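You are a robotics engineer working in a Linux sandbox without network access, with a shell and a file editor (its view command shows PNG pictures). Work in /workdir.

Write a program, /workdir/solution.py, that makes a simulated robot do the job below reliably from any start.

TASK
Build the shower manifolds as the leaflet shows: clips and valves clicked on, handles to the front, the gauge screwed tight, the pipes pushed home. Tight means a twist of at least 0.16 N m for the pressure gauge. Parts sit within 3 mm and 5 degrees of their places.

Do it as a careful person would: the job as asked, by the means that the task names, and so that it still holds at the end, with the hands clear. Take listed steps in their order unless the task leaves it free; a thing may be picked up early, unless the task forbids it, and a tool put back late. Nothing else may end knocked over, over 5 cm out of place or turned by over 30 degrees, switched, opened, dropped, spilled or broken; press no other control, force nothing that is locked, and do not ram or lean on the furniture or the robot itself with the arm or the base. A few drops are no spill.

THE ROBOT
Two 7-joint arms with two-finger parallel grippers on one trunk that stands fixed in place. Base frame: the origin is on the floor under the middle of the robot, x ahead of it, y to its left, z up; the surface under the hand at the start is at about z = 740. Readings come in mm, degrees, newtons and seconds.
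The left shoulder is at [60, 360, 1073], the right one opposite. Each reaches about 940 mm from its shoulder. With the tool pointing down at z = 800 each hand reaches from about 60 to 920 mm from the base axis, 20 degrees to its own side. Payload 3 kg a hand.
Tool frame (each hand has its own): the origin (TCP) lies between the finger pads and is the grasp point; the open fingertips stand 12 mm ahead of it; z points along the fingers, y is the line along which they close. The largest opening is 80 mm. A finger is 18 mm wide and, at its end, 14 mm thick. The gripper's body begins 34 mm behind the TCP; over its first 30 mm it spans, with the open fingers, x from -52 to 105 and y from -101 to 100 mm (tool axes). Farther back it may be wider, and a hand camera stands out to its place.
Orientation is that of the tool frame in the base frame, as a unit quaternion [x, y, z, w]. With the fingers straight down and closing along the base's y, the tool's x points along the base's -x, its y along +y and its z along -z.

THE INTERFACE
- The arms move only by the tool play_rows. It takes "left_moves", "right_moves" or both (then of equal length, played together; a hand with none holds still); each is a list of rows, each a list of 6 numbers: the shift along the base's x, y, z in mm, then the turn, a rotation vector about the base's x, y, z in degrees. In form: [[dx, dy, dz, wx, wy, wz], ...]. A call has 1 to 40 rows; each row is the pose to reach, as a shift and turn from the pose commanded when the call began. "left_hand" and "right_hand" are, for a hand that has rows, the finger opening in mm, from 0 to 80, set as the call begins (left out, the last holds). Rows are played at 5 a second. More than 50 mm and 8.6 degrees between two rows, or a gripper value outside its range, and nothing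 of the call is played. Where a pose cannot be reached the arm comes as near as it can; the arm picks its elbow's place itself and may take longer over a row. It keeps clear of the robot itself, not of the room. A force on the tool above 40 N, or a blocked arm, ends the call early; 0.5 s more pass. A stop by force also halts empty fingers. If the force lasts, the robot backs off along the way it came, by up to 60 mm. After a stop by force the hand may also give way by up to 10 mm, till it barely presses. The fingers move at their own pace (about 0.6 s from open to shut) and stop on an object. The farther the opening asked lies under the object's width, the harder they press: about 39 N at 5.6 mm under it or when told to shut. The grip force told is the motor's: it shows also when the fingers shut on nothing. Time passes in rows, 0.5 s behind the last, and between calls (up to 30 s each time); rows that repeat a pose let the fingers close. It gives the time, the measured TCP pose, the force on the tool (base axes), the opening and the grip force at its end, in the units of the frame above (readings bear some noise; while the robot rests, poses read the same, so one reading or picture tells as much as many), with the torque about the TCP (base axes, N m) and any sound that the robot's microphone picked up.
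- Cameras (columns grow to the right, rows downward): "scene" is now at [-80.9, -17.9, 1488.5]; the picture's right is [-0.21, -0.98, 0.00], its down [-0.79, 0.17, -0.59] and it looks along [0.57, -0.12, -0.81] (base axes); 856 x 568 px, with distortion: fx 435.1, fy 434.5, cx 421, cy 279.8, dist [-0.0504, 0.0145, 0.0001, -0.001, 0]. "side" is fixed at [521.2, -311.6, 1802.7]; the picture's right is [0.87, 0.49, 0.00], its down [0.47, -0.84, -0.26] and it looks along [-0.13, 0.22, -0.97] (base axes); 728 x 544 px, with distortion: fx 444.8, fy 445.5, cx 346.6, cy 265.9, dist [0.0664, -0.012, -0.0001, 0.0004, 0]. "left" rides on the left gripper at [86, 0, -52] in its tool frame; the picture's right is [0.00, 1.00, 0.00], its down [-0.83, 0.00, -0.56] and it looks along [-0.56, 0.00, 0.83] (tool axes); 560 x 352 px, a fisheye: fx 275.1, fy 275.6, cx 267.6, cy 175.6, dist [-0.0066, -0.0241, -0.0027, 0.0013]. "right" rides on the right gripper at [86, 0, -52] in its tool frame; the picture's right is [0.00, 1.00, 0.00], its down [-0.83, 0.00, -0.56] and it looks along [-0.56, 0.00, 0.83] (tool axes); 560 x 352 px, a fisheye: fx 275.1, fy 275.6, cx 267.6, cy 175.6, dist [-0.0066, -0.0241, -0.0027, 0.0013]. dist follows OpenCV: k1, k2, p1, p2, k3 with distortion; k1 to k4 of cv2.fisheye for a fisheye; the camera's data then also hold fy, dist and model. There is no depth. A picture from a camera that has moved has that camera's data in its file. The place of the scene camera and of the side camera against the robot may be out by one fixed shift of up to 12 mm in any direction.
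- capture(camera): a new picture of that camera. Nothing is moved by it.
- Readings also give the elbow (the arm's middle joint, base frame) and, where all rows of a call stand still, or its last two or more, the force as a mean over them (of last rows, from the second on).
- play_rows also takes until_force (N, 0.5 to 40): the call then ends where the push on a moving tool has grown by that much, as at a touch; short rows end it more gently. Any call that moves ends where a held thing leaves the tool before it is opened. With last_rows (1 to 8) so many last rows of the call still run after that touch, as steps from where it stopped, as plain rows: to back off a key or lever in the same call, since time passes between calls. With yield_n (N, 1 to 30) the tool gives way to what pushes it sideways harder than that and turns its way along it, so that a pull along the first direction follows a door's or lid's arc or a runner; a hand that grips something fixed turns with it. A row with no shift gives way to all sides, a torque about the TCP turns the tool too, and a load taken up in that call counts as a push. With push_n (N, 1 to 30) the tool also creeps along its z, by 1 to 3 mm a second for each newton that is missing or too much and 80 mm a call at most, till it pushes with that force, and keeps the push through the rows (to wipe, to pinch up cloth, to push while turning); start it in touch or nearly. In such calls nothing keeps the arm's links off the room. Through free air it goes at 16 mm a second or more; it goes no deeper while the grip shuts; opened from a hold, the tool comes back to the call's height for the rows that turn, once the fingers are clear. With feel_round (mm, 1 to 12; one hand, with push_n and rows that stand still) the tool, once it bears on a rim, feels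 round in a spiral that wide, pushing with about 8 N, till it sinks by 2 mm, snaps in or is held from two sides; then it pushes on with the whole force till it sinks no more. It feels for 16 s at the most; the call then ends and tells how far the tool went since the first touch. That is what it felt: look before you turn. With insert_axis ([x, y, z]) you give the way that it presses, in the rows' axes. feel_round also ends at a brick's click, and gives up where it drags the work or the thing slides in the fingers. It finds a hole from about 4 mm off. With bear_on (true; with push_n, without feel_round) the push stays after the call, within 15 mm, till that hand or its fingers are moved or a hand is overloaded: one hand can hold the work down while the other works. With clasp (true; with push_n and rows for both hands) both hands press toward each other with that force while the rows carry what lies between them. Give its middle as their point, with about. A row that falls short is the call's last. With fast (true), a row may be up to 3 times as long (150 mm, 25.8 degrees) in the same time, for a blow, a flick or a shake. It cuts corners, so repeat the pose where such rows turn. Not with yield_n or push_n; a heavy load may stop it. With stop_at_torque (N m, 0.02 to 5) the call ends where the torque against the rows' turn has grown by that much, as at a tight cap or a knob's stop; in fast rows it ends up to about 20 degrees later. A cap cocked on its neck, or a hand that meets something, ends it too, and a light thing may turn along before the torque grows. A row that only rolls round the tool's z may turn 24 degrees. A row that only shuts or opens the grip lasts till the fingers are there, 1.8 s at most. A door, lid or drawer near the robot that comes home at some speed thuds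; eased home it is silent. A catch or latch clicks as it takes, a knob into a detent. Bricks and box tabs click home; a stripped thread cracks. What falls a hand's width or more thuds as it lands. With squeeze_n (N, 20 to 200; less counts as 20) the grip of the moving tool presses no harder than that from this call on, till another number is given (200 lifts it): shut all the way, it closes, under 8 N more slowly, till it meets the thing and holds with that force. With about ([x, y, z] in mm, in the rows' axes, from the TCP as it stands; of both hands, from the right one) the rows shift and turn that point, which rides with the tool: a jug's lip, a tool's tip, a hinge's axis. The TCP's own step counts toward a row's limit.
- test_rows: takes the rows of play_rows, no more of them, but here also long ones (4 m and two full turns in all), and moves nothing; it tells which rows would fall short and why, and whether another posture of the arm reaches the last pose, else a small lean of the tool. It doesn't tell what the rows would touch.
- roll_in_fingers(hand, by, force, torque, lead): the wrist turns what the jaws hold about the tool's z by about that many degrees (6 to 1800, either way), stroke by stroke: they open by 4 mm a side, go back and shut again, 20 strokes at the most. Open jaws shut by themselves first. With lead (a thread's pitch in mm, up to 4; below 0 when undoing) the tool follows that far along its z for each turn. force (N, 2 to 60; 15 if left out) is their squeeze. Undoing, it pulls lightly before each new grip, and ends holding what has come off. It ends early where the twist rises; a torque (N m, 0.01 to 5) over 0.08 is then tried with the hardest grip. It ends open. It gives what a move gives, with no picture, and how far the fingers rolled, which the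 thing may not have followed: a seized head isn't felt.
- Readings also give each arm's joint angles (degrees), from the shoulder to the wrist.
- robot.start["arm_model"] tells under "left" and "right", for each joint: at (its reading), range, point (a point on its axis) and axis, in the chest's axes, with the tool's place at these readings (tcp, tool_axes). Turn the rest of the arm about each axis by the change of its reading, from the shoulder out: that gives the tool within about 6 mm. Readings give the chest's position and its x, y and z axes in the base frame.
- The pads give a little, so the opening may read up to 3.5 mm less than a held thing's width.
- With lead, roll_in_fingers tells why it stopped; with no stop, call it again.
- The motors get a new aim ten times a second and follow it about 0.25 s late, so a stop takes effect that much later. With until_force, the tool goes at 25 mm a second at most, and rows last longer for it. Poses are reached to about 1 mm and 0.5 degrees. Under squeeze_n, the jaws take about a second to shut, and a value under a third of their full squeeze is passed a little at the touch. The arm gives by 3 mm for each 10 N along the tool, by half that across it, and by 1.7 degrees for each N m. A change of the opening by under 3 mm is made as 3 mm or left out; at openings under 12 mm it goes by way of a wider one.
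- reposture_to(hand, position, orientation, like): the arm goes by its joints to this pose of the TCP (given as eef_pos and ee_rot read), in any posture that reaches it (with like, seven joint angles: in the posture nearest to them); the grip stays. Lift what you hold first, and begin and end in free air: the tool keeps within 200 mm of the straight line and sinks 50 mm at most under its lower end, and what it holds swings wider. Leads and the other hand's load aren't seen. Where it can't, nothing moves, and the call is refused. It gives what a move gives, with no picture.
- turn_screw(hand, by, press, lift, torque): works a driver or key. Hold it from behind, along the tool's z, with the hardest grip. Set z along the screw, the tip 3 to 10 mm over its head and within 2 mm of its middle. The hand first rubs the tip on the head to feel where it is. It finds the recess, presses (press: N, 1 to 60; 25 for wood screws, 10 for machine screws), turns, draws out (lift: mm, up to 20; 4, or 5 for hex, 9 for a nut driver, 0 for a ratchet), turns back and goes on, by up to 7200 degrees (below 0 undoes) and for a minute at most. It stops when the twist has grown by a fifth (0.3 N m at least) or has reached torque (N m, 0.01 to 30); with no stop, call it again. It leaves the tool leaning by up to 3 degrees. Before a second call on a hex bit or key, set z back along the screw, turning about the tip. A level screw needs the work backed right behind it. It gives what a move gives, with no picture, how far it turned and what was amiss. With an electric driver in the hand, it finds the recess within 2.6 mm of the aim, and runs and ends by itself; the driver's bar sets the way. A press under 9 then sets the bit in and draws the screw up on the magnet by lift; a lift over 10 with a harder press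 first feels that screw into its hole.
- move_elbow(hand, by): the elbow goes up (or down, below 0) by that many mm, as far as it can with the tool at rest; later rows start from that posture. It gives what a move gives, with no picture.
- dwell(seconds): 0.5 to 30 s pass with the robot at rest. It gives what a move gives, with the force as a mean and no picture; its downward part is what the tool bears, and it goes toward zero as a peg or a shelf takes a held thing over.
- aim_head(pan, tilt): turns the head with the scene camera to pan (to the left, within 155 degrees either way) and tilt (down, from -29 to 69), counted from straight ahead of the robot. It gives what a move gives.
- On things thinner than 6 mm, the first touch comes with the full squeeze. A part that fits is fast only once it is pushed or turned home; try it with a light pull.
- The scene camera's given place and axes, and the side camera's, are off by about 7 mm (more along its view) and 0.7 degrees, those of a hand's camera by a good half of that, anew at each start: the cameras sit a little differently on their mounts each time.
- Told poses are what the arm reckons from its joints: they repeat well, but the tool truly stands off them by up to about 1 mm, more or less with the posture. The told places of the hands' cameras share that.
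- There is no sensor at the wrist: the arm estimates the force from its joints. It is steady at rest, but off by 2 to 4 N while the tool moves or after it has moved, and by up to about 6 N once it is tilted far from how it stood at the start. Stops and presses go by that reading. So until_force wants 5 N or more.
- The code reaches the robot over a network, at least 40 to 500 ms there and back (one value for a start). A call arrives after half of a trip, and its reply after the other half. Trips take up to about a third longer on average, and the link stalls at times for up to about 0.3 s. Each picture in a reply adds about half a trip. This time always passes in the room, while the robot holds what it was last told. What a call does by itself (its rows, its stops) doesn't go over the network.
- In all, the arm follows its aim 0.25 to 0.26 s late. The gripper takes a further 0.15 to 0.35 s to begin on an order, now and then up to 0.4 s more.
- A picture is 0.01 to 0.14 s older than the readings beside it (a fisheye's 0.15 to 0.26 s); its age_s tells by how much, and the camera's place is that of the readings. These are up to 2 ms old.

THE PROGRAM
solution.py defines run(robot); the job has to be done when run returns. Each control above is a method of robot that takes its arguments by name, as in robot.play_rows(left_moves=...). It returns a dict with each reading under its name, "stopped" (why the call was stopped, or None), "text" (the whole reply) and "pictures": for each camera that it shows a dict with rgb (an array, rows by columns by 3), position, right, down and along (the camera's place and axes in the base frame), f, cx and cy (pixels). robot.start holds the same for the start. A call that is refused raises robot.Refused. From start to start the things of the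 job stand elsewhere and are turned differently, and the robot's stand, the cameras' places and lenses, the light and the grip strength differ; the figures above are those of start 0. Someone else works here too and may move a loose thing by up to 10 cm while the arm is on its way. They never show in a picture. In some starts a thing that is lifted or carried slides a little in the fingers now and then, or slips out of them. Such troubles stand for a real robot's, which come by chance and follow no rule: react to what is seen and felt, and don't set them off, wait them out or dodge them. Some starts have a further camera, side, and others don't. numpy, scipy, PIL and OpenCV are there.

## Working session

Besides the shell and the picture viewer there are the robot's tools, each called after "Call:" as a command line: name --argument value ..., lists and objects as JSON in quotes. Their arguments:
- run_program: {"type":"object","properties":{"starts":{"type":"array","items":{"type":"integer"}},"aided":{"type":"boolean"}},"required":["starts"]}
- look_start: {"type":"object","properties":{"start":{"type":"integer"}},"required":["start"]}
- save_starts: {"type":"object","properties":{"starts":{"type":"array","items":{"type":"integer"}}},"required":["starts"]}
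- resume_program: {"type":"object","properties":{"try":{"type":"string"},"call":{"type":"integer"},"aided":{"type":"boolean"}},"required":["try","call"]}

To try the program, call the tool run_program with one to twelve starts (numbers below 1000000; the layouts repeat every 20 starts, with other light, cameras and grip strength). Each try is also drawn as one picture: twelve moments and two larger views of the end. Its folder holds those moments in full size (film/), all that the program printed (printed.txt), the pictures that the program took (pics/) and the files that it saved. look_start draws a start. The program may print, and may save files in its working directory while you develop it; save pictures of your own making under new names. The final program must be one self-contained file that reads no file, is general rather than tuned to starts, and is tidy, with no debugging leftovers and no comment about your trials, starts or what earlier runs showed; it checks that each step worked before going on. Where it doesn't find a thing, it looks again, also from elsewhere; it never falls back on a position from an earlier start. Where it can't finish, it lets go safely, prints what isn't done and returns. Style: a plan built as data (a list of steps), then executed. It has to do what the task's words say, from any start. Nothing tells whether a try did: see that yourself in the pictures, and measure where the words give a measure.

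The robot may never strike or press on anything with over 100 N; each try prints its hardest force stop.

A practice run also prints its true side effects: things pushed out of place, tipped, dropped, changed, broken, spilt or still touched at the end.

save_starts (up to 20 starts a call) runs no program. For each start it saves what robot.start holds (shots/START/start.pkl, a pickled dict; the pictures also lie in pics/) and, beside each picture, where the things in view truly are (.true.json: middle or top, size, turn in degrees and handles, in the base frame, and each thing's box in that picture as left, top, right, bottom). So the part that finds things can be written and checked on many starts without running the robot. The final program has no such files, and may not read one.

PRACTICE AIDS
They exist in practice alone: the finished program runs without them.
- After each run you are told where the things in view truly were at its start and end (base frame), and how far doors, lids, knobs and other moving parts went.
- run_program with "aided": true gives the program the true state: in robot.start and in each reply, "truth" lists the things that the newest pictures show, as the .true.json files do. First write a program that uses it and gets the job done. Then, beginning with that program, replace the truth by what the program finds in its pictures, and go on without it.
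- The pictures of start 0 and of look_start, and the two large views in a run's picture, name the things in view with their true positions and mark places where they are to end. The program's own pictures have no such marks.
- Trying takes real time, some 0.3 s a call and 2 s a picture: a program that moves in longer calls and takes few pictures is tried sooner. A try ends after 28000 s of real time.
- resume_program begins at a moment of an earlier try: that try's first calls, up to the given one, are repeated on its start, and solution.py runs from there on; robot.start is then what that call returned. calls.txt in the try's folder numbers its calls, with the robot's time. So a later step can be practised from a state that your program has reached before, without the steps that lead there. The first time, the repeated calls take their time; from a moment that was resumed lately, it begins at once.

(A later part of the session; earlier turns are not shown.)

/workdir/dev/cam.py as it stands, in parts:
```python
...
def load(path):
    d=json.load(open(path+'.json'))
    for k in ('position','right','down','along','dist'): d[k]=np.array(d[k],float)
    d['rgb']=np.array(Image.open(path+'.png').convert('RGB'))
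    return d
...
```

View /workdir/v/a.png

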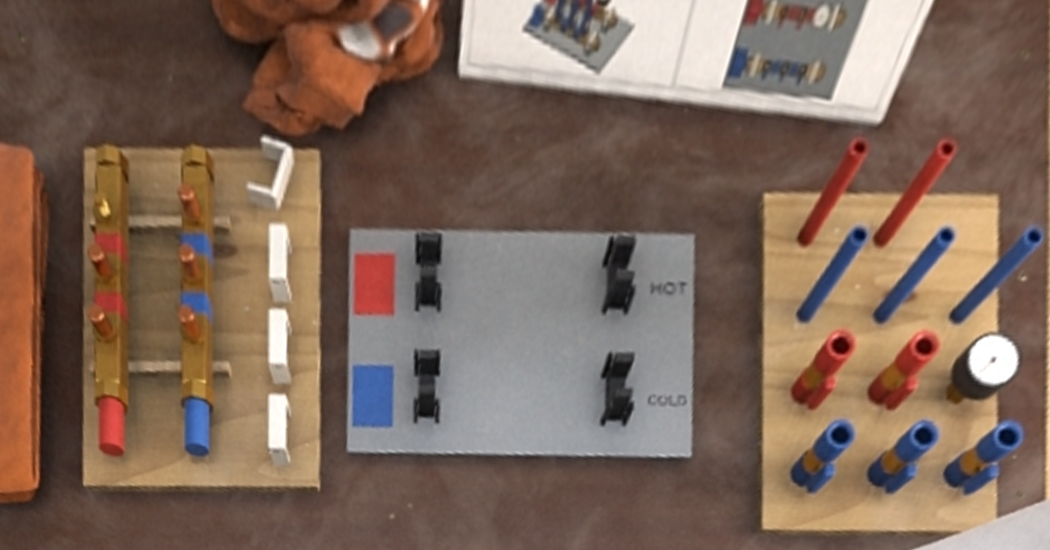

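```bash
cd /workdir; cat > dev/base.py <<'EOF'
import numpy as np, cv2, pickle
from scipy.spatial.transform import Rotation as Rot
DOWN=np.diag([-1.0,1.0,-1.0])
def rv(v): return Rot.from_rotvec(np.asarray(v,float),degrees=True).as_matrix()
def Rz(a): return rv([0,0,a])
def Ry(a): return rv([0,a,0])
def Rx(a): return rv([a,0,0])
def logv(R): return Rot.from_matrix(R).as_rotvec(degrees=True)
CAM=np.array([86,0,-52.0]); VIEW=np.array([-0.5623,0,0.8269])
class Arm:
    def __init__(s,robot,side,log):
        s.r=robot; s.side=side; s.log=log; s.take(robot.start); s.p=s.mp.copy(); s.R=s.mR.copy()
    def take(s,rep):
        s.rep=rep; s.mp=np.array(rep[s.side+'_eef_pos'],float); s.mR=Rot.from_quat(rep[s.side+'_ee_rot']).as_matrix()
        s.F=np.array(rep[s.side+'_force']); s.open=rep[s.side+'_opening']
    def sync(s): s.p=s.mp.copy(); s.R=s.mR.copy()
    def path(s,ways,hand=None,step=45,turn=8,hold=1,tag='',**kw):
        rows=[]; p,R=s.p,s.R
        for q,Q in ways:
            q=p if q is None else np.asarray(q,float); Q=R if Q is None else Q
            w=logv(Q@R.T); n=max(1,int(np.ceil(max(np.linalg.norm(q-p)/step,np.linalg.norm(w)/turn))))
            for i in range(1,n+1): rows.append((p+(q-p)*i/n,rv(w*i/n)@R))
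            p,R=q,Q
        rows+=[rows[-1]]*hold
        while rows:
            part,rows=rows[:40],rows[40:]
            while len(part)>1 and np.linalg.norm(logv(part[-1][1]@s.R.T))>170: rows.insert(0,part.pop())
            a={s.side+'_moves':[[float(x) for x in list(q-s.p)+list(logv(Q@s.R.T))] for q,Q in part]}
            if hand is not None: a[s.side+'_hand']=float(hand)
            rep=s.r.play_rows(**a,**kw); s.take(rep); s.p,s.R=part[-1]
            print(f"[{rep['clock']:.1f}] {s.side} {tag} aim {s.p.round(1)} err {(s.mp-s.p).round(1)} rot {logv(s.mR@s.R.T).round(1)} F {s.F} T {rep[s.side+'_wrist_torque']} open {s.open} g {rep[s.side+'_gripper_force']} stop {rep['stopped']} pics {list(rep.get('pictures',{}))}")
            extra=[l for l in rep['text'].split('\n') if not l.startswith(('left_','right_','clock','chest','head'))]
            if extra: print('      ',extra)
            if rep['stopped'] or 'push_n' in kw or 'yield_n' in kw: s.sync(); break
        return rep
    def go(s,p=None,R=None,**kw): return s.path([(p,R)],**kw)
    def look_from(s,c,R,**kw): return s.go(np.asarray(c,float)-R@CAM,R,**kw)
    def look_at(s,x,d,R,**kw): return s.look_from(np.asarray(x,float)-d*(R@VIEW),R,**kw)
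    def snap(s,name,cam=None):
        rep=s.r.capture(camera=cam or s.side); p=dict(rep['pictures'][cam or s.side]); p['tcp']=s.mp.copy(); p['R']=s.mR.copy(); p['open']=s.open; p['truth']=rep.get('truth')
        pickle.dump(p,open(name+'.pkl','wb')); return p
EOF
cat > dev/e1.py <<'EOF'
def run(robot):
    L=Arm(robot,'left',None); A=Arm(robot,'right',None)
    L.go([450,400,1020],DOWN)
    o=np.array([734,-58,742.]); u=np.array([-48,-427,0.]); v=np.array([119,-16,281.])
    R=Rz(-6)@Ry(-33)@DOWN
    k=0
    for j,b in enumerate((0.72,0.45,0.22)):
        for a in ((0.14,0.38,0.62,0.86) if j%2==0 else (0.86,0.62,0.38,0.14)):
            RR=R if j<2 else Rz(-6)@Ry(-15)@DOWN
            A.look_at(o+a*u+b*v,150 if j<2 else 170,RR,hold=2); A.snap(f'leaf{k}'); k+=1
    A.go([500,-200,1020],DOWN)
    A.look_at([460,-120,750],260,Ry(15)@DOWN,hold=2); A.snap('plate0')
    for i,y in enumerate((-25,-215)):
        A.look_at([400,y,770],140,DOWN,hold=2); A.snap(f'cr{i}')
    A.look_at([400,-215,770],140,Rz(60)@DOWN,hold=2); A.snap(f'cr2')
    A.go([400,-300,1000],DOWN)
    A.look_at([430,-460,780],260,Ry(15)@DOWN,hold=2); A.snap('tray0')
    A.look_at([315,-460,790],160,DOWN,hold=2); A.snap('tray1')
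    A.look_at([395,-500,800],170,DOWN,hold=2); A.snap('tray2')
    L.look_at([460,200,780],260,Ry(15)@DOWN,hold=2); L.snap('l0')
    L.look_at([590,140,760],130,DOWN,hold=2); L.snap('l1')
    L.look_at([500,140,760],140,Rz(60)@DOWN,hold=2); L.snap('l2')
    L.look_at([480,240,790],160,Rz(80)@DOWN,hold=2); L.snap('l3')
    print(L.rep['text'])
EOF
cat dev/base.py dev/e1.py > solution.py
```

```text
(no output)
```

Call:
run_program --starts '[0]' --aided true

```text
start 0: the program ran to its end; ended at 62 s after 49 calls; force stops 0; side effects: none; picture: runs/002_start0/film.png
truly, at the start (base frame, mm): hot manifold middle [460.0, 282.0, 785.0], turned 1.0 degrees; red pipe tail middle [553.0, -386.0, 797.0], turned -90.0 degrees; red pipe tail middle [553.0, -461.0, 797.0], turned -90.0 degrees; cold manifold middle [461.0, 201.0, 785.0], turned 1.0 degrees; blue pipe tail middle [478.0, -386.0, 797.0], turned -90.0 degrees; blue pipe tail middle [478.0, -461.0, 797.0], turned -90.0 degrees; blue pipe tail middle [479.0, -536.0, 797.0], turned -90.0 degrees; red push-fit valve middle [395.0, -387.0, 784.0], turned -90.0 degrees; red push-fit valve middle [395.0, -462.0, 784.0], turned -90.0 degrees; blue push-fit valve middle [315.0, -388.0, 784.0], turned -90.0 degrees; blue push-fit valve middle [315.0, -463.0, 784.0], turned -90.0 degrees; blue push-fit valve middle [316.0, -538.0, 784.0], turned -90.0 degrees; saddle clip middle [347.0, 122.0, 767.0], turned -89.0 degrees; saddle clip middle [427.0, 123.0, 767.0], turned -89.0 degrees; saddle clip middle [507.0, 124.0, 767.0], turned -89.0 degrees; saddle clip middle [599.0, 136.0, 760.0], turned -123.0 degrees
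truly, at the end (base frame, mm): hot manifold middle [460.0, 282.0, 785.0], turned 1.0 degrees; red pipe tail middle [553.0, -386.0, 797.0], turned -90.0 degrees; red pipe tail middle [553.0, -461.0, 797.0], turned -90.0 degrees; cold manifold middle [460.0, 201.0, 785.0], turned 1.0 degrees; blue pipe tail middle [478.0, -386.0, 797.0], turned -90.0 degrees; blue pipe tail middle [478.0, -461.0, 797.0], turned -90.0 degrees; blue pipe tail middle [479.0, -536.0, 797.0], turned -90.0 degrees; red push-fit valve middle [395.0, -387.0, 784.0], turned -90.0 degrees; red push-fit valve middle [395.0, -462.0, 784.0], turned -90.0 degrees; blue push-fit valve middle [315.0, -388.0, 784.0], turned -90.0 degrees; blue push-fit valve middle [315.0, -463.0, 784.0], turned -90.0 degrees; blue push-fit valve middle [316.0, -538.0, 784.0], turned -90.0 degrees; saddle clip middle [347.0, 122.0, 767.0], turned -89.0 degrees; saddle clip middle [427.0, 123.0, 767.0], turned -89.0 degrees; saddle clip middle [507.0, 124.0, 767.0], turned -89.0 degrees; saddle clip middle [599.0, 136.0, 760.0], turned -124.0 degrees
, -270.0]"]
[45.0] right  aim [ 414. -460.  953.] err [-0.4 -0.9 -0.1] rot [ 0.   0.1 -0. ] F [ 0.5 -1.2 -0.6] T [0.18, 0.07, 0.12] open 80.0 g 0.2 stop None pics []
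       ["right joints allow a turn about the tool's z of: [130.0, -200.0]"]
[49.5] right  aim [ 311.  -460.   870.3] err [-0.5 -0.3  0.4] rot [-0.1  0.1 -0. ] F [ 0.3 -1.2  0.2] T [0.08, 0.08, -0.01] open 80.0 g 0.1 stop None pics []
       ["right joints allow a turn about the tool's z of: [190.0, -140.0]"]
[51.3] right  aim [ 385.4 -500.   888.6] err [-0.  -0.3 -0.2] rot [-0.1  0.2 -0. ] F [-0.4 -0.3 -0.2] T [-0.05, 0.0, 0.06] open 80.0 g 0.1 stop None pics []
       ["right joints allow a turn about the tool's z of: [190.0, -170.0]"]
[53.8] left  aim [444. 200. 953.] err [-0.6 -0.3 -0.6] rot [-0.1 -0.1  0.1] F [-0.4 -0.7  0.4] T [0.03, 0.01, -0.07] open 80.0 g 0.0 stop None pics []
       ["left joints allow a turn about the tool's z of: [220.0, -100.0]"]
[56.3] left  aim [602.9 140.  815.5] err [-0.1 -0.6  0.2] rot [-0.   0.   0.2] F [-1.1 -0.3 -0.6] T [-0.19, -0.03, -0.06] open 80.0 g 0.1 stop None pics []
       ["left joints allow a turn about the tool's z of: [270.0, -130.0]"]
[59.4] left  aim [503.6 146.3 823.8] err [-0.  -1.  -0.2] rot [ 0.  -0.3 -0.1] F [-0.7 -0.9 -0.9] T [0.09, 0.02, -0.02] open 80.0 g 0.1 stop None pics []
       ["left joints allow a turn about the tool's z of: [340.0, -70.0]"]
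[61.5] left  aim [479.3 236.1 870.3] err [-0.  -0.1 -0.6] rot [-0.2 -0.1 -0.1] F [-1.1 -1.2  0.3] T [-0.02, -0.04, -0.05] open 80.0 g 0.1 stop None pics []
       ["left joints allow a turn about the tool's z of: [300.0, -20.0]"]
clock: 61.5
left_eef_pos: [479.3, 236.0, 869.7]
left_ee_rot: [-0.642, 0.767, -0.002, 0.0]
left_force: [-1.1, -1.2, 0.3]
left_mean force: [-1.07, -0.96, 0.59]
left_wrist_torque: [-0.02, -0.04, -0.05]
left_opening: 80.0
left_gripper_force: 0.1
left_joint angles: [33.5, 3.9, -16.6, 149.6, 2.7, 26.4, 94.3]
left_elbow: [156.8, 323.9, 1383.1]
right_eef_pos: [385.1, -499.9, 888.6]
right_ee_rot: [0.0, 1.0, -0.001, -0.002]
right_force: [-0.6, -0.4, -0.4]
right_mean force: [-0.46, -0.46, -0.47]
right_wrist_torque: [-0.02, 0.0, 0.0]
right_opening: 80.0
right_gripper_force: 0.1
right_joint angles: [-94.8, -50.4, 82.7, 158.5, 66.7, 56.1, -68.7]
right_elbow: [161.2, -130.9, 1282.0]
left joints allow a turn about the tool's z of: [300.0, -20.0]
chest position: [0.1, 0.1, 1072.9]
chest axes: [[1.0, 0.0001, 0.0], [-0.0001, 1.0, 0.0], [0.0, 0.0, 1.0]]
head pan, tilt: [-12.1, 54.0]
```

```bash
cd /workdir; ls runs/002_start0 runs/002_start0/*/ | head -100 | tr '\n' ' '; head -c 2500 runs/002_start0/printed.txt; head -5 runs/002_start0/calls.txt | cut -c1-300
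```

```text
runs/002_start0: calls.txt cr0.pkl cr1.pkl cr2.pkl film film.png l0.pkl l1.pkl l2.pkl l3.pkl leaf0.pkl leaf1.pkl leaf10.pkl leaf11.pkl leaf2.pkl leaf3.pkl leaf4.pkl leaf5.pkl leaf6.pkl leaf7.pkl leaf8.pkl leaf9.pkl pics plate0.pkl printed.txt solution.py tray0.pkl tray1.pkl tray2.pkl  runs/002_start0/film/: 00_0s.png 01_5s.png 02_11s.png 03_17s.png 04_23s.png 05_30s.png 06_37s.png 07_43s.png 08_49s.png 09_56s.png 10_61s.png 11_62s.png  runs/002_start0/pics/: 000_left.json 000_left.png 000_right.json 000_right.png 000_scene.json 000_scene.png 000_side.json 000_side.png 003_right.json 003_right.png 006_right.json 006_right.png 008_right.json 008_right.png 011_right.json 011_right.png 013_right.json 013_right.png 015_right.json 015_right.png 018_right.json 018_right.png 020_right.json 020_right.png 022_right.json 022_right.png 025_right.json 025_right.png 027_right.json 027_right.png 029_right.json 029_right.png 033_right.json 033_right.png 035_right.json 035_right.png 038_right.json 038_right.png 040_right.json 040_right.png 044_right.json 044_right.png 047_right.json 047_right.png 049_right.json 049_right.png 051_left.json 051_left.png 054_left.json 054_left.png 056_left.json 056_left.png 059_left.json 059_left.png [2.5] left  aim [ 450.  400. 1020.] err [-0.5 -0.6 -0.2] rot [-0.1 -0.1  0.1] F [-0.9 -0.8 -0.3] T [-0.09, -0.12, -0.11] open 80.0 g 0.1 stop None pics []
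       ["left joints allow a turn about the tool's z of: [250.0, -130.0]"]
[4.8] right  aim [ 775.3 -125.3 1005.6] err [-0.6  0.4 -0.2] rot [-0.   0.1  0.1] F [0.2 0.4 0.4] T [-0.08, 0.07, -0.08] open 80.0 g 0.0 stop None pics []
       ["right joints allow a turn about the tool's z of: [120.0, -270.0]"]
[6.9] right  aim [ 763.8 -227.8 1005.6] err [-0.4 -0.1  0.3] rot [-0.   0.1  0.1] F [-0.4  1.1  0.9] T [-0.02, 0.02, -0.12] open 80.0 g 0.1 stop None pics []
       ["right joints allow a turn about the tool's z of: [140.0, -270.0]"]
[9.0] right  aim [ 752.3 -330.3 1005.6] err [-0.3 -0.5  0.2] rot [ 0.1 -0.   0.2] F [ 0.5  0.6 -0.3] T [-0.04, 0.17, -0.06] open 80.0 g 0.1 stop None pics []
       ["right joints allow a turn about the tool's z of: [150.0, -260.0]"]
[11.1] right  aim [ 740.8 -432.8 1005.6] err [-0.2 -0.1 -0.2] rot [-0.   0.1  0.1] F [ 0.9 -0.1 -0.5] T [-0.1, 0.11, 0.01] open 80.0 g 0.0 stop None pics []
       ["right joints allow a turn about the tool's z of: [160.0, -250.0]"]
[13.0] right  aim [ 708.6 -428.5  929.8] err [-0.4 -0.4  0.1] rot [ 0.1 -0.   0.2] F [0.6 0.6 0.1] T [-0.07, -0.05, -0.04] open 80.0 g 0.0 stop None pics []
       ["right joints allow a turn about the tool's z of: [170.0, -260.0]"]
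[15.1] right  aim [ 720.2 -326.   929.8] err [ 0.  -0.6 -0.1] rot [-0.   0.1  0.1] F [-0.5  0.7  0.7] T [-0.03, -0.1, -0.08] open 80.0 g 0.0 stop None pics []
       ["right joints allow a turn about the tool's z of: [160.0, -270.0]"]
[17.1] right  aim [ 731.7 -223.5  929.8] err [-0.2  0.3  0.1] rot [0.1 0.1 0.2] F [0.1 0.3 0.5] T [-0.02, 0.06, -0.06] open 80.0 g 0.0 stop None pics []
       ["right joints allow a turn about the tool's z of: [140.0, -280.0]"]
[19.2] right  aim [ 743.2 -121.   929.8] err [-0.4 -0.2 -0.3] rot [-0.   0.1  0.1] F [-0.4  1.4  0.9] T [-0.13, 0.04, -0.07] open 80.0 g 0.1 stop None pics []
       ["right joints allow a turn about the tool's z of: [120.0, -280.0]"]
[21.3] right  aim [ 721.4 -117.9  886.9] err [-0.4  0.   0. ] rot [-0.1 -0.1  0.1] F [0.4 0.2 0. ] T [0.06, 0.08, 0.04] open 80.0 g 0.1 stop None pics []
       ["right joints allow a turn about the tool's z of: [120.0, -270.0]"]
[23.4] right  aim [ 709.9 -220.4  886.9] err [-0.4 -0.2  0.1] rot [-0.2 -0.2  0.2] F [0.1 0.1 0.8] T [0.04, 0.01, -0.03] open 80.0 g 0.0 stop None pics []
       ["right joints1 2.5 s play_rows
2 4.8 s play_rows
3 5.1 s capture
4 6.9 s play_rows
5 7.2 s capture
```

```bash
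cd /workdir; cat > dev/sheet.py <<'EOF'
import sys,pickle,numpy as np,cv2
from PIL import Image
def sheet(ims,cols,out,s=1.0):
    ims=[cv2.resize(i,None,fx=s,fy=s,interpolation=cv2.INTER_CUBIC) for i in ims]
    h=max(i.shape[0] for i in ims); w=max(i.shape[1] for i in ims)
    W=np.zeros((h*((len(ims)+cols-1)//cols),w*cols,3),np.uint8)
    for k,i in enumerate(ims):
        if i.ndim==2: i=np.dstack([i]*3)
        W[k//cols*h:k//cols*h+i.shape[0],k%cols*w:k%cols*w+i.shape[1]]=i
    Image.fromarray(W).save(out)
def rd(f): return pickle.load(open(f,'rb'))
if __name__=='__main__':
    d,cols,s=sys.argv[1],int(sys.argv[2]),float(sys.argv[3])
    ims=[]
    for n in sys.argv[4:]:
        p=rd(f'{d}/{n}.pkl'); im=p['rgb']
        if p['model']=='fisheye': im=im[::-1,::-1]
        ims.append(np.ascontiguousarray(im))
    sheet(ims,cols,'/workdir/v/a.png',s)
EOF
cd dev; python3 -c "
from sheet import *
ims=[np.ascontiguousarray(rd(f'../runs/002_start0/leaf{k}.pkl')['rgb'][::-1,::-1][30:352,100:480]) for k in (0,1,2,3,7,6,5,4,8,10)]
sheet(ims[:4],2,'../v/a.png',2)
sheet(ims[4:8],2,'../v/b.png',2)
sheet(ims[8:],2,'../v/c.png',2)
"
```

```text
(no output)
```

View /workdir/v/a.png

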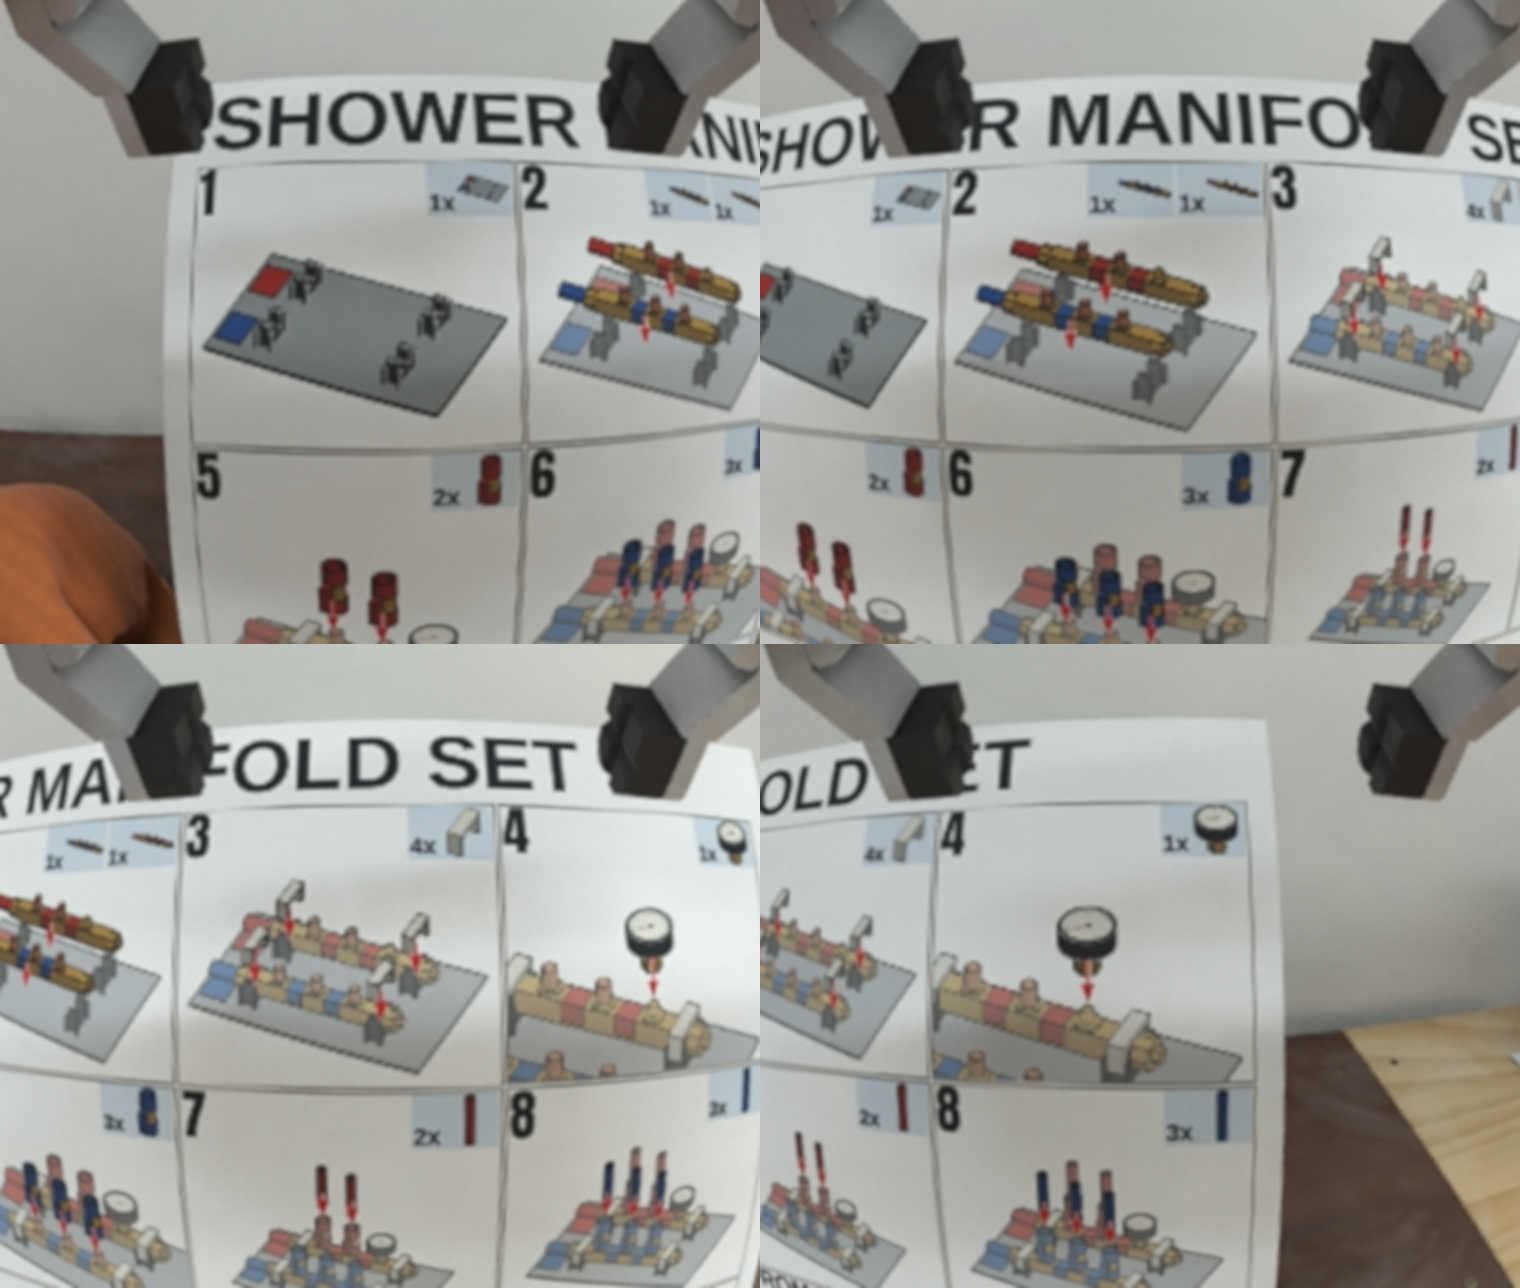

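View /workdir/v/b.png

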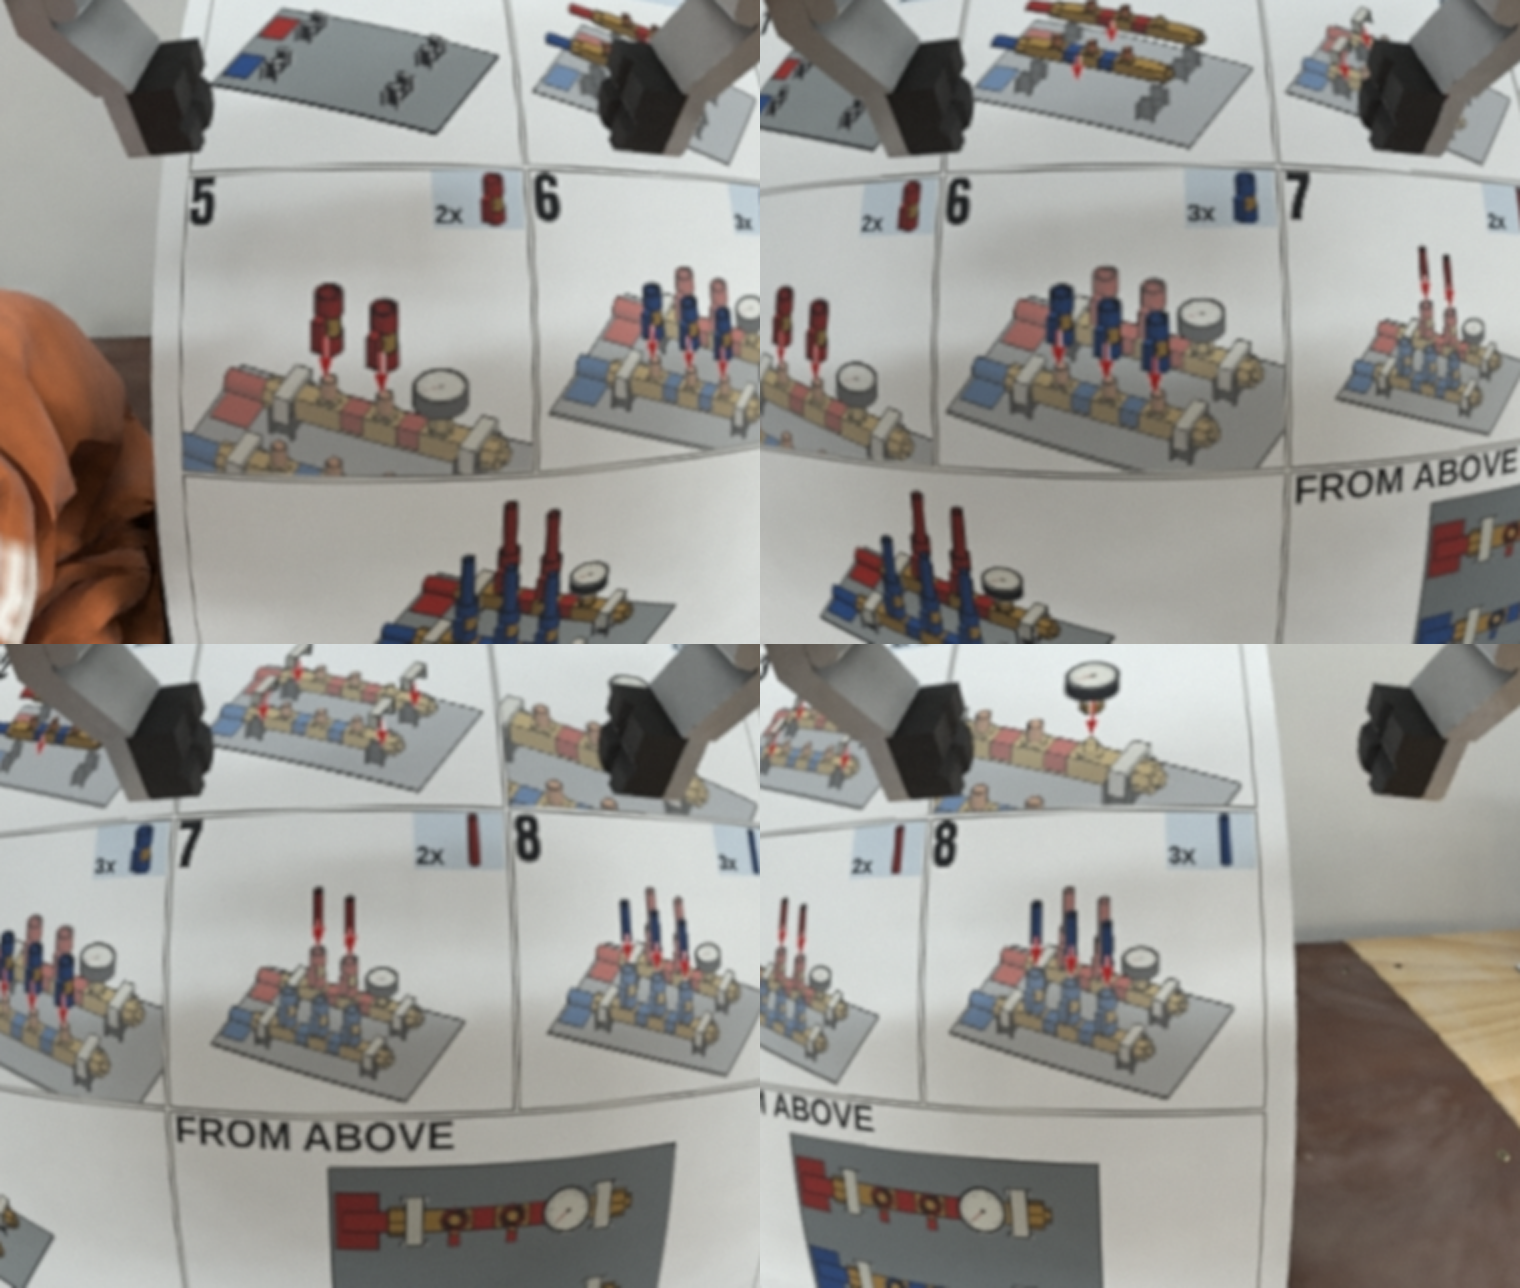

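View /workdir/v/c.png

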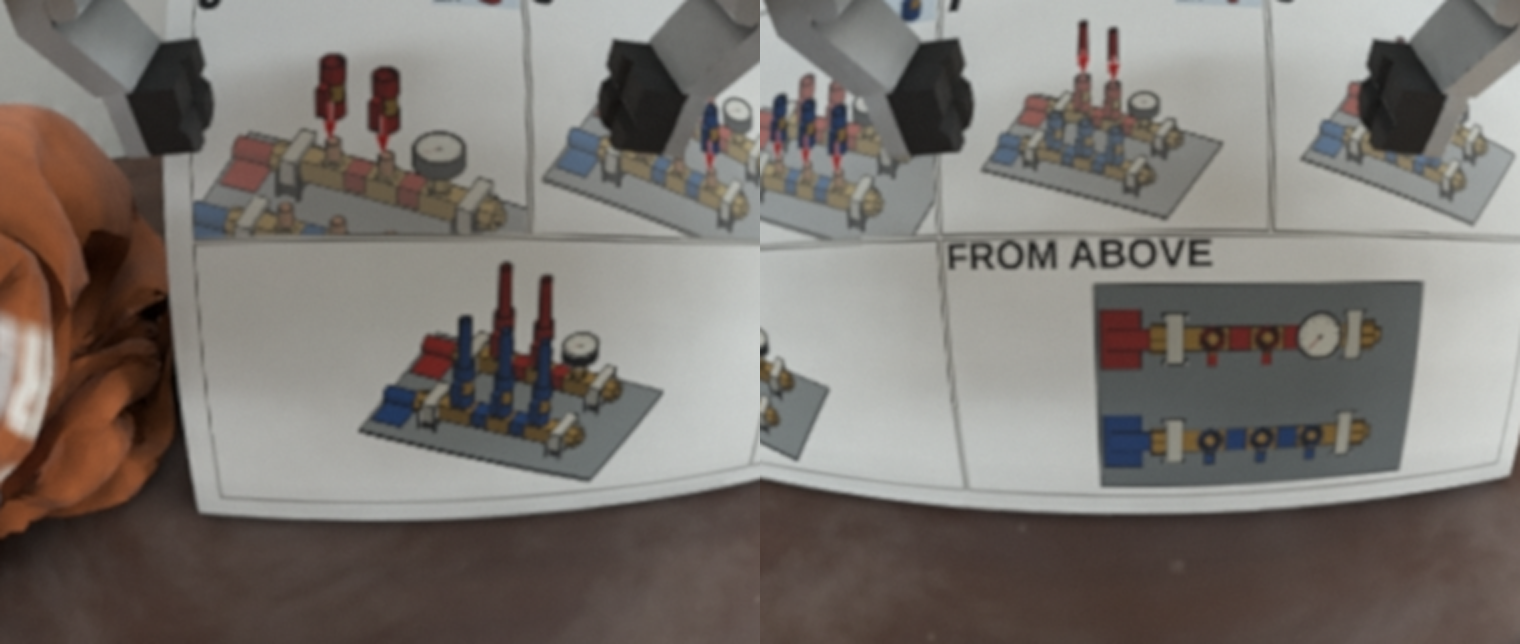

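```bash
cd /workdir; python3 dev/sheet.py runs/002_start0 2 1.6 plate0 cr0 cr1 cr2; cp v/a.png v/b.png; python3 dev/sheet.py runs/002_start0 2 1.6 l0 l1 l2 l3; cp v/a.png v/c.png;  python3 dev/sheet.py runs/002_start0 2 1.6 tray0 tray1 tray2
```

```text
(no output)
```

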